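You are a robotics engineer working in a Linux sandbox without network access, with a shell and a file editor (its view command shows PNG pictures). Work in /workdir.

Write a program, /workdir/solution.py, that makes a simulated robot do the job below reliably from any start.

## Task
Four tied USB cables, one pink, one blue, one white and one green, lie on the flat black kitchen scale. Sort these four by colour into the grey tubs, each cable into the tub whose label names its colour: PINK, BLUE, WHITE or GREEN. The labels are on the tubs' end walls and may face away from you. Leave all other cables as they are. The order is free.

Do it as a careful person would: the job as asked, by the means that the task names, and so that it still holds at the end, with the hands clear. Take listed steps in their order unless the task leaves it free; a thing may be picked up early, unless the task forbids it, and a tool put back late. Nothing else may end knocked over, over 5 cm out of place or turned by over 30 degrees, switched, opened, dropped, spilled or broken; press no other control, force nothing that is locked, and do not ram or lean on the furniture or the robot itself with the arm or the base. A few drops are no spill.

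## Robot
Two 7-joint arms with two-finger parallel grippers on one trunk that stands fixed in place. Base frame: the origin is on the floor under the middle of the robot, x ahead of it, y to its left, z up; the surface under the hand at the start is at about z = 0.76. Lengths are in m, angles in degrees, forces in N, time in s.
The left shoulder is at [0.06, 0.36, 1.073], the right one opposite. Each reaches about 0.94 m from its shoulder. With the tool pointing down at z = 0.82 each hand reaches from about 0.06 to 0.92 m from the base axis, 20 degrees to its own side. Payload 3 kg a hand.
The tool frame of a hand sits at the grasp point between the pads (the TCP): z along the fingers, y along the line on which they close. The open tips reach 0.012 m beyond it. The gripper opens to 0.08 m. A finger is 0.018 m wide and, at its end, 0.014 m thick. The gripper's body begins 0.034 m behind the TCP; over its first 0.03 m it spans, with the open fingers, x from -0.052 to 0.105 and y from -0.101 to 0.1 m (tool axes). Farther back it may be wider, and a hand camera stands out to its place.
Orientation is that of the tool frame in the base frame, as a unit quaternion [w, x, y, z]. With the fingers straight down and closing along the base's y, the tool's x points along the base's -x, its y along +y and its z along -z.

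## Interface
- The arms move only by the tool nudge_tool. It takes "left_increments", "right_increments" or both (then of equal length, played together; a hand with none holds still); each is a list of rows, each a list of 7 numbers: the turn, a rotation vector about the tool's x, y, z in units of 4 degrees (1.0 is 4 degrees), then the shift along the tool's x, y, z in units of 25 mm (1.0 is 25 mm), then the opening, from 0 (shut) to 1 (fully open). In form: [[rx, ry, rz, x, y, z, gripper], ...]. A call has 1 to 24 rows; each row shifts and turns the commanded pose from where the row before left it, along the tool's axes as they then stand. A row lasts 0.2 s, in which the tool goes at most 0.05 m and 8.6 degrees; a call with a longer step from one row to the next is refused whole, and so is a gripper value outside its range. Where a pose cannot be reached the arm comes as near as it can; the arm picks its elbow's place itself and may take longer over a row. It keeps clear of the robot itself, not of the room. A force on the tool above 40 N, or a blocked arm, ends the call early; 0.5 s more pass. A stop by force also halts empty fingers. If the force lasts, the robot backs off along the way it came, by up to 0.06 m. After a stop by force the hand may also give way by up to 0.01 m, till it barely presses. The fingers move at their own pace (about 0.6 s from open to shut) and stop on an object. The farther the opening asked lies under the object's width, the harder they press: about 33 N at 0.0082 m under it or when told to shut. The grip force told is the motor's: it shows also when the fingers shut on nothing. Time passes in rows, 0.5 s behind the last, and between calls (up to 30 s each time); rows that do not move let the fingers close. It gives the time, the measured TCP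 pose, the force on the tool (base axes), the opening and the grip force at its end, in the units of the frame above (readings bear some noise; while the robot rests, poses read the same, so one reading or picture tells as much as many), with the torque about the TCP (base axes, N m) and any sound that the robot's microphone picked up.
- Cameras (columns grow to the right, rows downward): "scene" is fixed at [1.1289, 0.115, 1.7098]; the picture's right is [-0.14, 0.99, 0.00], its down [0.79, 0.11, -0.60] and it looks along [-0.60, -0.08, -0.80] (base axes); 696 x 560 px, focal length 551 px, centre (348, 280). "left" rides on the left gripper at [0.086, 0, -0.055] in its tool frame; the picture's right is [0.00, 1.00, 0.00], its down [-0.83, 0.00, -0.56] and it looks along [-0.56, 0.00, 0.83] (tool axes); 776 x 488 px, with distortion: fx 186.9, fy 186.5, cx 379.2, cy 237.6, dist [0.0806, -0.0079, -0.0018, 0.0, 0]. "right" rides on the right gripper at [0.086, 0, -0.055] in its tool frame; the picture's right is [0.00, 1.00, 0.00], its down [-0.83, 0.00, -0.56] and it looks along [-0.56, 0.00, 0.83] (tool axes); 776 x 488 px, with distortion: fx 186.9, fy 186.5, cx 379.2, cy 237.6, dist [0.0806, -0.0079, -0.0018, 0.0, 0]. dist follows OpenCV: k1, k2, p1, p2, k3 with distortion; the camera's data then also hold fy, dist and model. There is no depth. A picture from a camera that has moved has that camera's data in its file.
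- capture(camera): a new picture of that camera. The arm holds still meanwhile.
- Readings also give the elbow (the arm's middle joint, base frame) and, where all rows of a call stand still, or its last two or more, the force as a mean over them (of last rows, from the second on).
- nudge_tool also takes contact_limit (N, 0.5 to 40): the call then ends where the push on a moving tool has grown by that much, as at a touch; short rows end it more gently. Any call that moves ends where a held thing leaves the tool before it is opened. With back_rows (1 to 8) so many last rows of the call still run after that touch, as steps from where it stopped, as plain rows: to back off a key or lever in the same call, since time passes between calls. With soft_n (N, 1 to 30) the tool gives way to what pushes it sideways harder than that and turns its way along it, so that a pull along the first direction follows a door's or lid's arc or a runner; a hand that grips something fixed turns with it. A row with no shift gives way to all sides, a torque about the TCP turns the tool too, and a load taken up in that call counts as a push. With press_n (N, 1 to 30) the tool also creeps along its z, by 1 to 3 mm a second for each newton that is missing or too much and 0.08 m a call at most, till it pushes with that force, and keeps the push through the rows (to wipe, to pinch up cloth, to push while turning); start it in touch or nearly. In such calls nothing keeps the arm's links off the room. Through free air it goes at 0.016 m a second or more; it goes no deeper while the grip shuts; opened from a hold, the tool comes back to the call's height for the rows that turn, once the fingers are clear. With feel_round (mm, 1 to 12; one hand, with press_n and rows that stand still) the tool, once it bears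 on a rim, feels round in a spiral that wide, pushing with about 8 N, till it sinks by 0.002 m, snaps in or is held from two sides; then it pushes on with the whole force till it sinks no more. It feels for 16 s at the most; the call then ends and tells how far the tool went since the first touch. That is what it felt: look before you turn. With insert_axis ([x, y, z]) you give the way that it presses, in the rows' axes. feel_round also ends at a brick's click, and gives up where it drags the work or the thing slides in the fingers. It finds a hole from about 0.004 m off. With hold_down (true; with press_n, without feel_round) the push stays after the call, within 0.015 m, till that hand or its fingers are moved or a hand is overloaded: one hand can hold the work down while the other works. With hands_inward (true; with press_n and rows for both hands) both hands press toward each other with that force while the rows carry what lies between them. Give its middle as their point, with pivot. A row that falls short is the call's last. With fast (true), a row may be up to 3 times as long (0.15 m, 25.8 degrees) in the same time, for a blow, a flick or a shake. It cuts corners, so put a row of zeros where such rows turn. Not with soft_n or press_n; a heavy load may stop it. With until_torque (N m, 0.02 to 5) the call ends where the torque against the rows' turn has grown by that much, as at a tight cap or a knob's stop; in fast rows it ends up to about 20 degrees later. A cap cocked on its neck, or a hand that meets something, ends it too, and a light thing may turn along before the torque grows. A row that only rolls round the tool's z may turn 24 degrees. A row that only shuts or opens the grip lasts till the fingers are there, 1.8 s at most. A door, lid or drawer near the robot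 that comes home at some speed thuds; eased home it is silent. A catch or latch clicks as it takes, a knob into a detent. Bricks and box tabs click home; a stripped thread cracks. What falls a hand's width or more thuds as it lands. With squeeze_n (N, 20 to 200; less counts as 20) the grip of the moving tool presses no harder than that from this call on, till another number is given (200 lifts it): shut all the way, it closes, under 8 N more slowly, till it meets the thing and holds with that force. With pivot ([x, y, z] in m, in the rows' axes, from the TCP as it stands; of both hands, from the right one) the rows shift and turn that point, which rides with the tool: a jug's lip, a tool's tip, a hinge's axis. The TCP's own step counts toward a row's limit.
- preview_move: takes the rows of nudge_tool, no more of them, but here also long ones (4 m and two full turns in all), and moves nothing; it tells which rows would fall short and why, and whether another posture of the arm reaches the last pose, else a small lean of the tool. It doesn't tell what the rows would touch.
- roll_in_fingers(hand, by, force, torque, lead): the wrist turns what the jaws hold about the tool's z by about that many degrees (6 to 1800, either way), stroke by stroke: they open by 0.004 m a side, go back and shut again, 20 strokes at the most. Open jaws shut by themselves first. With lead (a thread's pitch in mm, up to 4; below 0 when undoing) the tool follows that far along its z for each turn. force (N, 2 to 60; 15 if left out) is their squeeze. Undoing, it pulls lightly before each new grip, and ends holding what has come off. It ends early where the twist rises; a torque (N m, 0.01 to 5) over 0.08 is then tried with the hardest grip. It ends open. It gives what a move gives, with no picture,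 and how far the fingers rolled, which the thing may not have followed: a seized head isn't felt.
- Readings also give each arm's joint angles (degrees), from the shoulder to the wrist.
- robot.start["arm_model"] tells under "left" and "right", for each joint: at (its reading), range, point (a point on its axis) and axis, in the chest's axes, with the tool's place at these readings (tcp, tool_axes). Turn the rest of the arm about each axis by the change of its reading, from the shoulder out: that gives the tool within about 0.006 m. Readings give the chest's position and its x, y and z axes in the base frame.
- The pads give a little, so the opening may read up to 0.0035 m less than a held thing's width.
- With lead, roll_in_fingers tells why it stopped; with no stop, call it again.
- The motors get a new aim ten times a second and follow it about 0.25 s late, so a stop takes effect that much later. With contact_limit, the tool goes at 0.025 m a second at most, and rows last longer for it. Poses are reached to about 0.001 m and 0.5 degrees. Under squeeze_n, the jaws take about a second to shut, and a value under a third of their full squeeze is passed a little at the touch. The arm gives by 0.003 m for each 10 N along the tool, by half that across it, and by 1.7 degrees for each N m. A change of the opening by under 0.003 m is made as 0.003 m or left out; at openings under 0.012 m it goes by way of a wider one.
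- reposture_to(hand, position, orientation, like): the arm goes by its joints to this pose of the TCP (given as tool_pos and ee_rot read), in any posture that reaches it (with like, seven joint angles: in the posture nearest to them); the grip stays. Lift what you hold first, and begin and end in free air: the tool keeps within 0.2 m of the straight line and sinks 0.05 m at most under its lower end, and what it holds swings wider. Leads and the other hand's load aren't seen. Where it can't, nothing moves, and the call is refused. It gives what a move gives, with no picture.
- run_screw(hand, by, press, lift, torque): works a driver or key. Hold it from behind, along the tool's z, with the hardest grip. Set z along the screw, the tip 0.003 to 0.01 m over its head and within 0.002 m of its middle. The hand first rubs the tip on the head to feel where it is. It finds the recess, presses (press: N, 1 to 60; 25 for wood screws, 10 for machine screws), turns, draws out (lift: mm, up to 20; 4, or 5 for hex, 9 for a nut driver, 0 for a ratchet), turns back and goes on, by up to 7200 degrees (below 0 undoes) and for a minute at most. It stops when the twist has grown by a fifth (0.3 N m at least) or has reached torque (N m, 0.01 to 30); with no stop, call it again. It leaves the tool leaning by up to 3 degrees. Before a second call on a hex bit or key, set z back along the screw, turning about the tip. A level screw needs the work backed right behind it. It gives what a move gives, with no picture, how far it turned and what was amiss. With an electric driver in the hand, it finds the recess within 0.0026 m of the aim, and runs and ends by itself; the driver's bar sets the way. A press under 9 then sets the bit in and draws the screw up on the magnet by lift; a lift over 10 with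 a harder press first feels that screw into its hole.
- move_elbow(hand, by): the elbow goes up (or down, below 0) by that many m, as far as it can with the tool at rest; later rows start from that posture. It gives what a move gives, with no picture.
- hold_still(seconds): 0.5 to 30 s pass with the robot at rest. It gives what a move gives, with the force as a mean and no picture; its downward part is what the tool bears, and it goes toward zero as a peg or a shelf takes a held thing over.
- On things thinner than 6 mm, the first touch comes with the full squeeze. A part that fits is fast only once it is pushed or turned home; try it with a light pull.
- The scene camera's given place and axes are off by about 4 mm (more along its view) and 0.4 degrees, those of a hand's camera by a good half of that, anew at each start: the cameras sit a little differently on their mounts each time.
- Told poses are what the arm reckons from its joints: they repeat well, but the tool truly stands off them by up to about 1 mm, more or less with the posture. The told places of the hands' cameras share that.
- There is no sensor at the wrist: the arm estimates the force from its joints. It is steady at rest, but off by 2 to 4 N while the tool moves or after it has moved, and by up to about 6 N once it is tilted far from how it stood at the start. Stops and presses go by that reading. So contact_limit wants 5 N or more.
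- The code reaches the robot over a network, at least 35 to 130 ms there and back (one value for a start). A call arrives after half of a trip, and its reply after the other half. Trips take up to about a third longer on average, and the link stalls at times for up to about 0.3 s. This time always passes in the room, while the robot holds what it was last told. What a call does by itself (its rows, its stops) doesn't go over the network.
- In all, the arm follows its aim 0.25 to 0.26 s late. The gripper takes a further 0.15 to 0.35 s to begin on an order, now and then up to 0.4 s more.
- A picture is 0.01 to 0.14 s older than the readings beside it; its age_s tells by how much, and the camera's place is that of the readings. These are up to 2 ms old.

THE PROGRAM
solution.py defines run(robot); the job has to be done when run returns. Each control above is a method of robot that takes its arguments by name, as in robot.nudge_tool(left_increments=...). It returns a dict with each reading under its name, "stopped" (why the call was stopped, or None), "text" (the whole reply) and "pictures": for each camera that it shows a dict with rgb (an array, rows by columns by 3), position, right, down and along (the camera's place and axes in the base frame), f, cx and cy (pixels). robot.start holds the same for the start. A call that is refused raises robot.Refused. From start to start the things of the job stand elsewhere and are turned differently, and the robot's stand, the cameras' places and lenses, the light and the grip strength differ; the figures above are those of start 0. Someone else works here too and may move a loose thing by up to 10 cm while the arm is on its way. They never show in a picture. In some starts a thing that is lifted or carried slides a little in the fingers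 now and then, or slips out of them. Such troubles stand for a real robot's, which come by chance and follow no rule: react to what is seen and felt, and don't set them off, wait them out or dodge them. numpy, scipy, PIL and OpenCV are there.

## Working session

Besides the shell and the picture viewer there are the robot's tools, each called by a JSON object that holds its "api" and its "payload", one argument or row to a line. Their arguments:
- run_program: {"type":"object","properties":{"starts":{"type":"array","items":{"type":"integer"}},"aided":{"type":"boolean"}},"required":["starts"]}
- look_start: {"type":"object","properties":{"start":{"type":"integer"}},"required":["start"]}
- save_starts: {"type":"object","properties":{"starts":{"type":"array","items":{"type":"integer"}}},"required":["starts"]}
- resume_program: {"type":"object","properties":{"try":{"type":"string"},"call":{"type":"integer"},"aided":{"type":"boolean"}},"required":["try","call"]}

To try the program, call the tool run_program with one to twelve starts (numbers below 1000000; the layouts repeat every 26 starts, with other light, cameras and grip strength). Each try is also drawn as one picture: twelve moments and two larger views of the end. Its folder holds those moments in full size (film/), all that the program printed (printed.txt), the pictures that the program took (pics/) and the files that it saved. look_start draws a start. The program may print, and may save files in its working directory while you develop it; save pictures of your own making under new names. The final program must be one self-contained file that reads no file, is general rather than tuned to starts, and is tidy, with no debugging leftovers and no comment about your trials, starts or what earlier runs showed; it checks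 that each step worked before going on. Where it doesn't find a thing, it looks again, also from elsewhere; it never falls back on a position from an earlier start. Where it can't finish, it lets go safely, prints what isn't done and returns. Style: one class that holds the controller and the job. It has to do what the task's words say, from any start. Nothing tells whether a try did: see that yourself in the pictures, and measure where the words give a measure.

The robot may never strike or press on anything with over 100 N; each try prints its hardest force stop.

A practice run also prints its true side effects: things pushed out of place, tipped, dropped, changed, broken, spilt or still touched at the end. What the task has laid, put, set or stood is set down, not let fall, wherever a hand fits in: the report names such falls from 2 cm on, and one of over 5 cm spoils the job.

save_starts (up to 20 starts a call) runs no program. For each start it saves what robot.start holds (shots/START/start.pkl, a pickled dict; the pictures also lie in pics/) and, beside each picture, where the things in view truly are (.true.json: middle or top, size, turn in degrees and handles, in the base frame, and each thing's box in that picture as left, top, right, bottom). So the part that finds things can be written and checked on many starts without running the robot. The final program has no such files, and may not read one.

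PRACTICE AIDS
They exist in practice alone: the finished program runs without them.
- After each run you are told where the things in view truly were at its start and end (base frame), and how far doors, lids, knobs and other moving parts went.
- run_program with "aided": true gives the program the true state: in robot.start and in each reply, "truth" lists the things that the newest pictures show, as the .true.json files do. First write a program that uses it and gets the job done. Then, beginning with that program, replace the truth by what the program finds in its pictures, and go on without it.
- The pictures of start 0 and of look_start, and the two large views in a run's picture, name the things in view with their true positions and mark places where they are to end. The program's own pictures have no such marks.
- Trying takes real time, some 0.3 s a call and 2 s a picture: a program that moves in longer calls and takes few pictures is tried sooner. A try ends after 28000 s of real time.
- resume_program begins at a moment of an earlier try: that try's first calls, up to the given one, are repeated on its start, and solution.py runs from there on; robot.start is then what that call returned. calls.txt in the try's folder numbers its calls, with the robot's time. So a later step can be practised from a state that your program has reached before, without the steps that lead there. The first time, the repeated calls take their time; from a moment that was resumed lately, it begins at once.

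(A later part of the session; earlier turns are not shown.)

{"api": "run_program", "payload": {
  "starts": [4039,5200,5203,5206,5209,5212,5215,5218,5221,5224],
  "aided": false
}}

```text
start 4039: the program ran to its end; ended at 165 s after 125 calls; force stops 0; side effects: none; picture: runs/028_start4039/film.png
truly, at the start (base frame, m): pink tied USB cable middle [0.545, 0.051, 0.786], turned -90.0 degrees; tub marked PINK middle [0.674, 0.437, 0.782], turned -164.0 degrees; blue tied USB cable middle [0.6, 0.05, 0.785], turned -90.0 degrees; tub marked BLUE middle [0.661, 0.237, 0.782], turned -176.0 degrees; white tied USB cable middle [0.656, 0.051, 0.785], turned -90.0 degrees; tub marked WHITE middle [0.65, -0.13, 0.782], turned -90.0 degrees; green tied USB cable middle [0.711, 0.051, 0.785], turned -90.0 degrees; tub marked GREEN middle [0.644, -0.302, 0.782], turned -136.0 degrees; kitchen scale middle [0.63, 0.05, 0.769], turned -90.0 degrees; copper wool tip cleaner middle [0.82, 0.243, 0.776], turned -90.0 degrees; kitchen scale tare button middle [0.544, -0.005, 0.779], slid to -0.0 (shut 0.0, open 0.002); green wide USB plug middle [0.791, 0.095, 0.763], turned 114.0 degrees; holder jaw middle [0.854, 0.318, 0.776], slid to -0.0 (shut 0.0, open 0.03); circuit board holder middle [0.855, 0.317, 0.769], turned -112.0 degrees; glass dipping dish middle [0.85, -0.085, 0.77], turned -90.0 degrees; green small USB plug middle [0.787, 0.016, 0.764], turned -122.0 degrees
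truly, at the end (base frame, m): pink tied USB cable middle [0.672, 0.438, 0.771], turned -73.0 degrees; tub marked PINK middle [0.674, 0.437, 0.782], turned -164.0 degrees; blue tied USB cable middle [0.659, 0.238, 0.771], turned -86.0 degrees; tub marked BLUE middle [0.661, 0.237, 0.782], turned -176.0 degrees; white tied USB cable middle [0.648, -0.132, 0.771], turned -1.0 degrees; tub marked WHITE middle [0.65, -0.13, 0.782], turned -90.0 degrees; green tied USB cable middle [0.643, -0.303, 0.771], turned -46.0 degrees; tub marked GREEN middle [0.644, -0.302, 0.782], turned -136.0 degrees
truly, parts that move: kitchen scale tare button slides from 0 (shut) to 2 (open) mm: -0 at the start, -0 to -0 on the way, -0 at the end; holder jaw slides from 0 (shut) to 30 (open) mm: -0 at the start, -0 to -0 on the way, -0 at the end; lamp shade turns from -25 (shut) to 35 (open) degrees: -0 at the start, -0 to -0 on the way, -0 at the end
Done: each of the four cables lies in its tub.

start 5200: the program ran to its end; ended at 159 s after 122 calls; force stops 0; side effects: none; picture: runs/028_start5200/film.png
truly, at the start (base frame, m): pink tied USB cable middle [0.545, 0.001, 0.786], turned -90.0 degrees; tub marked PINK middle [0.652, 0.415, 0.782], turned 59.0 degrees; blue tied USB cable middle [0.6, 0.0, 0.785], turned -90.0 degrees; tub marked BLUE middle [0.65, 0.234, 0.782], turned 176.0 degrees; white tied USB cable middle [0.656, 0.001, 0.785], turned -90.0 degrees; tub marked WHITE middle [0.665, -0.202, 0.782], turned -106.0 degrees; green tied USB cable middle [0.711, 0.0, 0.785], turned -90.0 degrees; tub marked GREEN middle [0.617, -0.366, 0.782], turned 5.0 degrees; kitchen scale tare button middle [0.544, -0.055, 0.779], slid to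 -0.0 (shut 0.0, open 0.002); kitchen scale middle [0.63, 0.0, 0.769], turned -90.0 degrees; copper wool tip cleaner middle [0.82, 0.193, 0.776], turned -90.0 degrees; holder jaw middle [0.854, 0.267, 0.776], slid to -0.0 (shut 0.0, open 0.03); circuit board holder middle [0.855, 0.267, 0.769], turned -112.0 degrees; green wide USB plug middle [0.791, 0.045, 0.763], turned 114.0 degrees; rosin dish middle [0.862, 0.323, 0.763], turned -90.0 degrees; green small USB plug middle [0.787, -0.034, 0.764], turned -122.0 degrees
truly, at the end (base frame, m): pink tied USB cable middle [0.648, 0.416, 0.771], turned -31.0 degrees; tub marked PINK middle [0.652, 0.415, 0.782], turned 59.0 degrees; blue tied USB cable middle [0.647, 0.236, 0.771], turned -94.0 degrees; tub marked BLUE middle [0.65, 0.234, 0.782], turned 176.0 degrees; white tied USB cable middle [0.662, -0.205, 0.771], turned -17.0 degrees; tub marked WHITE middle [0.665, -0.202, 0.782], turned -106.0 degrees; green tied USB cable middle [0.615, -0.367, 0.771], turned -83.0 degrees; tub marked GREEN middle [0.617, -0.366, 0.782], turned 5.0 degrees
truly, parts that move: kitchen scale tare button slides from 0 (shut) to 2 (open) mm: -0 at the start, -0 to -0 on the way, -0 at the end; holder jaw slides from 0 (shut) to 30 (open) mm: -0 at the start, -0 to -0 on the way, -0 at the end
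Done: each of the four cables lies in its tub.

start 5203: the program ran to its end; ended at 164 s after 118 calls; force stops 0; side effects: none; picture: runs/028_start5203/film.png
truly, at the start (base frame, m): pink tied USB cable middle [0.545, -0.049, 0.786], turned -90.0 degrees; tub marked PINK middle [0.642, 0.305, 0.782], turned -72.0 degrees; blue tied USB cable middle [0.6, -0.05, 0.785], turned -90.0 degrees; tub marked BLUE middle [0.654, 0.152, 0.782], turned 97.0 degrees; white tied USB cable middle [0.656, -0.049, 0.785], turned -90.0 degrees; tub marked WHITE middle [0.682, -0.24, 0.782], turned -80.0 degrees; green tied USB cable middle [0.711, -0.049, 0.785], turned -90.0 degrees; tub marked GREEN middle [0.65, -0.38, 0.782], turned -90.0 degrees; kitchen scale tare button middle [0.544, -0.105, 0.779], slid to -0.0 (shut 0.0, open 0.002); kitchen scale middle [0.63, -0.05, 0.769], turned -90.0 degrees; glass dipping dish middle [0.85, -0.185, 0.77], turned -90.0 degrees; green small USB plug middle [0.787, -0.084, 0.764], turned -122.0 degrees; soldering iron cord middle [0.895, -0.319, 0.768]; loose orange rubber ring middle [0.857, -0.125, 0.761]; copper wool tip cleaner middle [0.82, 0.143, 0.776], turned -90.0 degrees
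truly, at the end (base frame, m): pink tied USB cable middle [0.644, 0.309, 0.771], turned -162.0 degrees; tub marked PINK middle [0.643, 0.305, 0.782], turned -72.0 degrees; blue tied USB cable middle [0.655, 0.154, 0.771], turned -173.0 degrees; tub marked BLUE middle [0.654, 0.152, 0.782], turned 97.0 degrees; white tied USB cable middle [0.68, -0.239, 0.771], turned -174.0 degrees; tub marked WHITE middle [0.682, -0.24, 0.782], turned -80.0 degrees; green tied USB cable middle [0.65, -0.381, 0.771], turned 2.0 degrees; tub marked GREEN middle [0.65, -0.38, 0.782], turned -90.0 degrees; kitchen scale tare button middle [0.544, -0.105, 0.779], slid to -0.0 (shut 0.0, open 0.002)
truly, parts that move: kitchen scale tare button slides from 0 (shut) to 2 (open) mm: -0 at the start, -0 to -0 on the way, -0 at the end; holder jaw slides from 0 (shut) to 30 (open) mm: -0 at the start, -0 to -0 on the way, -0 at the end; straight tweezers leaf turns from 0 (shut) to 3 (open) degrees: -0 at the start, -0 to -0 on the way, -0 at the end
Done: each of the four cables lies in its tub.

start 5206: the program ran to its end; ended at 149 s after 116 calls; force stops 0; side effects: none; picture: runs/028_start5206/film.png
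truly, at the start (base frame, m): pink tied USB cable middle [0.595, 0.001, 0.786], turned -90.0 degrees; tub marked PINK middle [0.712, 0.411, 0.782], turned 61.0 degrees; blue tied USB cable middle [0.65, 0.0, 0.785], turned -90.0 degrees; tub marked BLUE middle [0.683, 0.222, 0.782], turned 16.0 degrees; white tied USB cable middle [0.706, 0.001, 0.785], turned -90.0 degrees; tub marked WHITE middle [0.7, -0.18, 0.782], turned -90.0 degrees; green tied USB cable middle [0.761, 0.0, 0.785], turned -90.0 degrees; tub marked GREEN middle [0.709, -0.343, 0.782], turned 61.0 degrees; kitchen scale tare button middle [0.594, -0.055, 0.779], slid to -0.0 (shut 0.0, open 0.002); kitchen scale middle [0.68, 0.0, 0.769], turned -90.0 degrees; copper wool tip cleaner middle [0.87, 0.193, 0.776], turned -90.0 degrees; holder jaw middle [0.904, 0.267, 0.776], slid to -0.0 (shut 0.0, open 0.03); circuit board holder middle [0.905, 0.267, 0.769], turned -112.0 degrees
truly, at the end (base frame, m): pink tied USB cable middle [0.708, 0.409, 0.771], turned -30.0 degrees; tub marked PINK middle [0.712, 0.411, 0.782], turned 61.0 degrees; blue tied USB cable middle [0.681, 0.223, 0.771], turned -74.0 degrees; tub marked BLUE middle [0.683, 0.222, 0.782], turned 16.0 degrees; white tied USB cable middle [0.701, -0.177, 0.771], turned 178.0 degrees; tub marked WHITE middle [0.7, -0.18, 0.782], turned -90.0 degrees; green tied USB cable middle [0.711, -0.343, 0.771], turned -27.0 degrees; tub marked GREEN middle [0.709, -0.343, 0.782], turned 61.0 degrees
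truly, parts that move: kitchen scale tare button slides from 0 (shut) to 2 (open) mm: -0 at the start, -0 to -0 on the way, -0 at the end; holder jaw slides from 0 (shut) to 30 (open) mm: -0 at the start, -0 to -0 on the way, -0 at the end; soldering heat dial turns from 0 (shut) to 270 (open) degrees: 0 at the start, 0 to 0 on the way, 0 at the end; straight tweezers leaf turns from 0 (shut) to 3 (open) degrees: -0 at the start, -0 to -0 on the way, -0 at the end
Done: each of the four cables lies in its tub.

start 5209: the program ran to its end; ended at 163 s after 121 calls; force stops 0; side effects: none; picture: runs/028_start5209/film.png
truly, at the start (base frame, m): pink tied USB cable middle [0.545, 0.051, 0.786], turned -90.0 degrees; tub marked PINK middle [0.674, 0.437, 0.782], turned -164.0 degrees; blue tied USB cable middle [0.6, 0.05, 0.785], turned -90.0 degrees; tub marked BLUE middle [0.661, 0.237, 0.782], turned -176.0 degrees; white tied USB cable middle [0.656, 0.051, 0.785], turned -90.0 degrees; tub marked WHITE middle [0.65, -0.13, 0.782], turned -90.0 degrees; green tied USB cable middle [0.711, 0.05, 0.785], turned -90.0 degrees; tub marked GREEN middle [0.644, -0.302, 0.782], turned -136.0 degrees; kitchen scale tare button middle [0.544, -0.005, 0.779], slid to -0.0 (shut 0.0, open 0.002); kitchen scale middle [0.63, 0.05, 0.769], turned -90.0 degrees; glass dipping dish middle [0.85, -0.085, 0.77], turned -90.0 degrees
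truly, at the end (base frame, m): pink tied USB cable middle [0.669, 0.438, 0.771], turned -75.0 degrees; tub marked PINK middle [0.674, 0.437, 0.782], turned -164.0 degrees; blue tied USB cable middle [0.658, 0.238, 0.771], turned -86.0 degrees; tub marked BLUE middle [0.661, 0.237, 0.782], turned -176.0 degrees; white tied USB cable middle [0.65, -0.13, 0.771], turned -2.0 degrees; tub marked WHITE middle [0.65, -0.13, 0.782], turned -90.0 degrees; green tied USB cable middle [0.644, -0.303, 0.771], turned -44.0 degrees; tub marked GREEN middle [0.644, -0.302, 0.782], turned -136.0 degrees
truly, parts that move: kitchen scale tare button slides from 0 (shut) to 2 (open) mm: -0 at the start, -0 to -0 on the way, -0 at the end; holder jaw slides from 0 (shut) to 30 (open) mm: -0 at the start, -0 to -0 on the way, -0 at the end
Done: each of the four cables lies in its tub.

start 5212: the program ran to its end; ended at 142 s after 111 calls; force stops 0; side effects: none; picture: runs/028_start5212/film.png
truly, at the start (base frame, m): pink tied USB cable middle [0.495, -0.049, 0.786], turned -90.0 degrees; tub marked PINK middle [0.601, 0.338, 0.782], turned 52.0 degrees; blue tied USB cable middle [0.55, -0.05, 0.785], turned -90.0 degrees; tub marked BLUE middle [0.6, 0.13, 0.782], turned -90.0 degrees; white tied USB cable middle [0.606, -0.049, 0.785], turned -90.0 degrees; tub marked WHITE middle [0.6, -0.23, 0.782], turned -90.0 degrees; green tied USB cable middle [0.67, -0.072, 0.785], turned 83.0 degrees; tub marked GREEN middle [0.589, -0.397, 0.782], turned -111.0 degrees; kitchen scale middle [0.58, -0.05, 0.769], turned -90.0 degrees; copper wool tip cleaner middle [0.77, 0.143, 0.776], turned -90.0 degrees; kitchen scale tare button middle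 [0.494, -0.105, 0.779], slid to -0.0 (shut 0.0, open 0.002); green wide USB plug middle [0.741, -0.005, 0.763], turned 114.0 degrees; holder jaw middle [0.804, 0.217, 0.776], slid to -0.0 (shut 0.0, open 0.03); circuit board holder middle [0.805, 0.217, 0.769], turned -112.0 degrees; rosin dish middle [0.811, 0.273, 0.763], turned -90.0 degrees; green small USB plug middle [0.737, -0.084, 0.764], turned -122.0 degrees
truly, at the end (base frame, m): pink tied USB cable middle [0.598, 0.338, 0.771], turned -37.0 degrees; tub marked PINK middle [0.601, 0.338, 0.782], turned 52.0 degrees; blue tied USB cable middle [0.599, 0.127, 0.771], turned 0.0 degrees; tub marked BLUE middle [0.6, 0.13, 0.782], turned -90.0 degrees; white tied USB cable middle [0.598, -0.23, 0.771], turned -3.0 degrees; tub marked WHITE middle [0.6, -0.23, 0.782], turned -90.0 degrees; green tied USB cable middle [0.59, -0.396, 0.771], turned 161.0 degrees; tub marked GREEN middle [0.589, -0.397, 0.782], turned -111.0 degrees; kitchen scale tare button middle [0.494, -0.105, 0.779], slid to -0.0 (shut 0.0, open 0.002); rosin dish middle [0.811, 0.273, 0.763], turned -90.0 degrees
truly, parts that move: kitchen scale tare button slides from 0 (shut) to 2 (open) mm: -0 at the start, -0 to -0 on the way, -0 at the end; holder jaw slides from 0 (shut) to 30 (open) mm: -0 at the start, -0 to -0 on the way, -0 at the end
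Done: each of the four cables lies in its tub.

start 5215: the program ran to its end; ended at 160 s after 119 calls; force stops 0; side effects: none; picture: runs/028_start5215/film.png
truly, at the start (base frame, m): pink tied USB cable middle [0.495, 0.001, 0.786], turned -90.0 degrees; tub marked PINK middle [0.574, 0.413, 0.782], turned 150.0 degrees; blue tied USB cable middle [0.55, 0.0, 0.785], turned -90.0 degrees; tub marked BLUE middle [0.574, 0.193, 0.782], turned 176.0 degrees; white tied USB cable middle [0.606, 0.001, 0.785], turned -90.0 degrees; tub marked WHITE middle [0.574, -0.187, 0.782], turned -112.0 degrees; green tied USB cable middle [0.661, 0.0, 0.785], turned -90.0 degrees; tub marked GREEN middle [0.567, -0.354, 0.782], turned 69.0 degrees; kitchen scale tare button middle [0.494, -0.055, 0.779], slid to -0.0 (shut 0.0, open 0.002); kitchen scale middle [0.58, 0.0, 0.769], turned -90.0 degrees; green small USB plug middle [0.737, -0.034, 0.764], turned -122.0 degrees; glass dipping dish middle [0.8, -0.135, 0.77], turned -90.0 degrees; copper wool tip cleaner middle [0.77, 0.193, 0.776], turned -90.0 degrees; loose orange rubber ring middle [0.807, -0.076, 0.761]; green wide USB plug middle [0.741, 0.045, 0.763], turned 114.0 degrees; holder jaw middle [0.804, 0.267, 0.776], slid to -0.0 (shut 0.0, open 0.03)
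truly, at the end (base frame, m): pink tied USB cable middle [0.573, 0.415, 0.771], turned -120.0 degrees; tub marked PINK middle [0.574, 0.413, 0.782], turned 150.0 degrees; blue tied USB cable middle [0.572, 0.196, 0.771], turned -93.0 degrees; tub marked BLUE middle [0.574, 0.193, 0.782], turned 176.0 degrees; white tied USB cable middle [0.577, -0.188, 0.771], turned -25.0 degrees; tub marked WHITE middle [0.574, -0.187, 0.782], turned -112.0 degrees; green tied USB cable middle [0.568, -0.355, 0.771], turned -19.0 degrees; tub marked GREEN middle [0.567, -0.354, 0.782], turned 69.0 degrees; rosin dish middle [0.812, 0.323, 0.763], turned -90.0 degrees; holder jaw middle [0.804, 0.267, 0.776], slid to -0.0 (shut 0.0, open 0.03); circuit board holder middle [0.805, 0.267, 0.769], turned -112.0 degrees; copper wool tip cleaner middle [0.77, 0.193, 0.776], turned -90.0 degrees
truly, parts that move: kitchen scale tare button slides from 0 (shut) to 2 (open) mm: -0 at the start, -0 to -0 on the way, -0 at the end; holder jaw slides from 0 (shut) to 30 (open) mm: -0 at the start, -0 to -0 on the way, -0 at the end
Done: each of the four cables lies in its tub.

start 5218: the program ran to its end; ended at 153 s after 118 calls; force stops 0; side effects: none; picture: runs/028_start5218/film.png
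truly, at the start (base frame, m): pink tied USB cable middle [0.495, -0.049, 0.786], turned -90.0 degrees; tub marked PINK middle [0.644, 0.307, 0.782], turned -97.0 degrees; blue tied USB cable middle [0.55, -0.05, 0.785], turned -90.0 degrees; tub marked BLUE middle [0.577, 0.126, 0.782], turned -71.0 degrees; white tied USB cable middle [0.606, -0.049, 0.785], turned -90.0 degrees; tub marked WHITE middle [0.6, -0.23, 0.782], turned -90.0 degrees; green tied USB cable middle [0.661, -0.05, 0.785], turned -90.0 degrees; tub marked GREEN middle [0.639, -0.395, 0.782], turned -148.0 degrees; kitchen scale tare button middle [0.494, -0.105, 0.779], slid to -0.0 (shut 0.0, open 0.002); kitchen scale middle [0.58, -0.05, 0.769], turned -90.0 degrees; copper wool tip cleaner middle [0.77, 0.143, 0.776], turned -90.0 degrees; holder jaw middle [0.804, 0.217, 0.776], slid to -0.0 (shut 0.0, open 0.03); circuit board holder middle [0.805, 0.217, 0.769], turned -112.0 degrees; rosin dish middle [0.811, 0.273, 0.763], turned -90.0 degrees; green wide USB plug middle [0.741, -0.005, 0.763], turned 114.0 degrees; lamp shade middle [0.975, 0.238, 0.984], turned to -0.0 degrees (shut -25.0, open 35.0)
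truly, at the end (base frame, m): pink tied USB cable middle [0.67, 0.387, 0.771], turned -7.0 degrees; tub marked PINK middle [0.672, 0.389, 0.782], turned -97.0 degrees; blue tied USB cable middle [0.578, 0.131, 0.771], turned -161.0 degrees; tub marked BLUE middle [0.577, 0.126, 0.782], turned -71.0 degrees; white tied USB cable middle [0.601, -0.233, 0.771], turned -4.0 degrees; tub marked WHITE middle [0.6, -0.23, 0.782], turned -90.0 degrees; green tied USB cable middle [0.638, -0.398, 0.771], turned -55.0 degrees; tub marked GREEN middle [0.639, -0.395, 0.782], turned -148.0 degrees; kitchen scale tare button middle [0.494, -0.105, 0.779], slid to -0.0 (shut 0.0, open 0.002); rosin dish middle [0.811, 0.273, 0.763], turned -90.0 degrees
truly, parts that move: kitchen scale tare button slides from 0 (shut) to 2 (open) mm: -0 at the start, -0 to -0 on the way, -0 at the end; holder jaw slides from 0 (shut) to 30 (open) mm: -0 at the start, -0 to -0 on the way, -0 at the end; lamp shade turns from -25 (shut) to 35 (open) degrees: -0 at the start, -0 to -0 on the way, -0 at the end
Done: each of the four cables lies in its tub.

start 5221: the program ran to its end; ended at 171 s after 123 calls; force stops 0; side effects: none; picture: runs/028_start5221/film.png
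truly, at the start (base frame, m): pink tied USB cable middle [0.495, 0.051, 0.786], turned -90.0 degrees; tub marked PINK middle [0.58, 0.44, 0.782], turned 5.0 degrees; blue tied USB cable middle [0.55, 0.05, 0.785], turned -90.0 degrees; tub marked BLUE middle [0.607, 0.274, 0.782], turned 89.0 degrees; white tied USB cable middle [0.606, 0.051, 0.785], turned -90.0 degrees; tub marked WHITE middle [0.6, -0.13, 0.782], turned -90.0 degrees; green tied USB cable middle [0.661, 0.05, 0.785], turned -90.0 degrees; tub marked GREEN middle [0.583, -0.296, 0.782], turned 5.0 degrees; kitchen scale tare button middle [0.494, -0.005, 0.779], slid to -0.0 (shut 0.0, open 0.002); kitchen scale middle [0.58, 0.05, 0.769], turned -90.0 degrees; glass dipping dish middle [0.8, -0.085, 0.77], turned -90.0 degrees; green small USB plug middle [0.737, 0.016, 0.764], turned -122.0 degrees; copper wool tip cleaner middle [0.77, 0.243, 0.776], turned -90.0 degrees
truly, at the end (base frame, m): pink tied USB cable middle [0.577, 0.442, 0.771], turned -86.0 degrees; tub marked PINK middle [0.58, 0.44, 0.782], turned 5.0 degrees; blue tied USB cable middle [0.606, 0.277, 0.771], turned 179.0 degrees; tub marked BLUE middle [0.607, 0.274, 0.782], turned 89.0 degrees; white tied USB cable middle [0.6, -0.133, 0.771], turned -1.0 degrees; tub marked WHITE middle [0.6, -0.13, 0.782], turned -90.0 degrees; green tied USB cable middle [0.504, -0.272, 0.771], turned -84.0 degrees; tub marked GREEN middle [0.506, -0.27, 0.782], turned 4.0 degrees; holder jaw middle [0.804, 0.317, 0.776], slid to -0.0 (shut 0.0, open 0.03); copper wool tip cleaner middle [0.77, 0.243, 0.776], turned -90.0 degrees; rosin dish middle [0.812, 0.373, 0.763], turned -90.0 degrees; circuit board holder middle [0.805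, 0.317, 0.769], turned -112.0 degrees
truly, parts that move: kitchen scale tare button slides from 0 (shut) to 2 (open) mm: -0 at the start, -0 to -0 on the way, -0 at the end; holder jaw slides from 0 (shut) to 30 (open) mm: -0 at the start, -0 to -0 on the way, -0 at the end
Done: each of the four cables lies in its tub.

start 5224: the program ran to its end; ended at 155 s after 117 calls; force stops 0; side effects: none; picture: runs/028_start5224/film.png
truly, at the start (base frame, m): pink tied USB cable middle [0.545, 0.001, 0.786], turned -90.0 degrees; tub marked PINK middle [0.679, 0.405, 0.782], turned -123.0 degrees; blue tied USB cable middle [0.6, 0.0, 0.785], turned -90.0 degrees; tub marked BLUE middle [0.662, 0.204, 0.782], turned -9.0 degrees; white tied USB cable middle [0.656, 0.001, 0.785], turned -90.0 degrees; tub marked WHITE middle [0.626, -0.179, 0.782], turned -116.0 degrees; green tied USB cable middle [0.711, 0.0, 0.785], turned -90.0 degrees; tub marked GREEN middle [0.639, -0.36, 0.782], turned 70.0 degrees; kitchen scale middle [0.63, 0.0, 0.769], turned -90.0 degrees; kitchen scale tare button middle [0.544, -0.055, 0.779], slid to -0.0 (shut 0.0, open 0.002); copper wool tip cleaner middle [0.82, 0.193, 0.776], turned -90.0 degrees; green wide USB plug middle [0.791, 0.045, 0.763], turned 114.0 degrees; holder jaw middle [0.854, 0.267, 0.776], slid to -0.0 (shut 0.0, open 0.03); circuit board holder middle [0.855, 0.267, 0.769], turned -112.0 degrees; soldering iron cord middle [0.895, -0.269, 0.768]; glass dipping dish middle [0.85, -0.135, 0.77], turned -90.0 degrees
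truly, at the end (base frame, m): pink tied USB cable middle [0.677, 0.403, 0.771], turned -33.0 degrees; tub marked PINK middle [0.679, 0.405, 0.782], turned -123.0 degrees; blue tied USB cable middle [0.659, 0.206, 0.771], turned -98.0 degrees; tub marked BLUE middle [0.662, 0.204, 0.782], turned -9.0 degrees; white tied USB cable middle [0.623, -0.181, 0.771], turned -27.0 degrees; tub marked WHITE middle [0.626, -0.179, 0.782], turned -116.0 degrees; green tied USB cable middle [0.638, -0.363, 0.771], turned -18.0 degrees; tub marked GREEN middle [0.639, -0.36, 0.782], turned 70.0 degrees
truly, parts that move: kitchen scale tare button slides from 0 (shut) to 2 (open) mm: -0 at the start, -0 to -0 on the way, -0 at the end; holder jaw slides from 0 (shut) to 30 (open) mm: -0 at the start, -0 to -0 on the way, -0 at the end
Done: each of the four cables lies in its tub.
```

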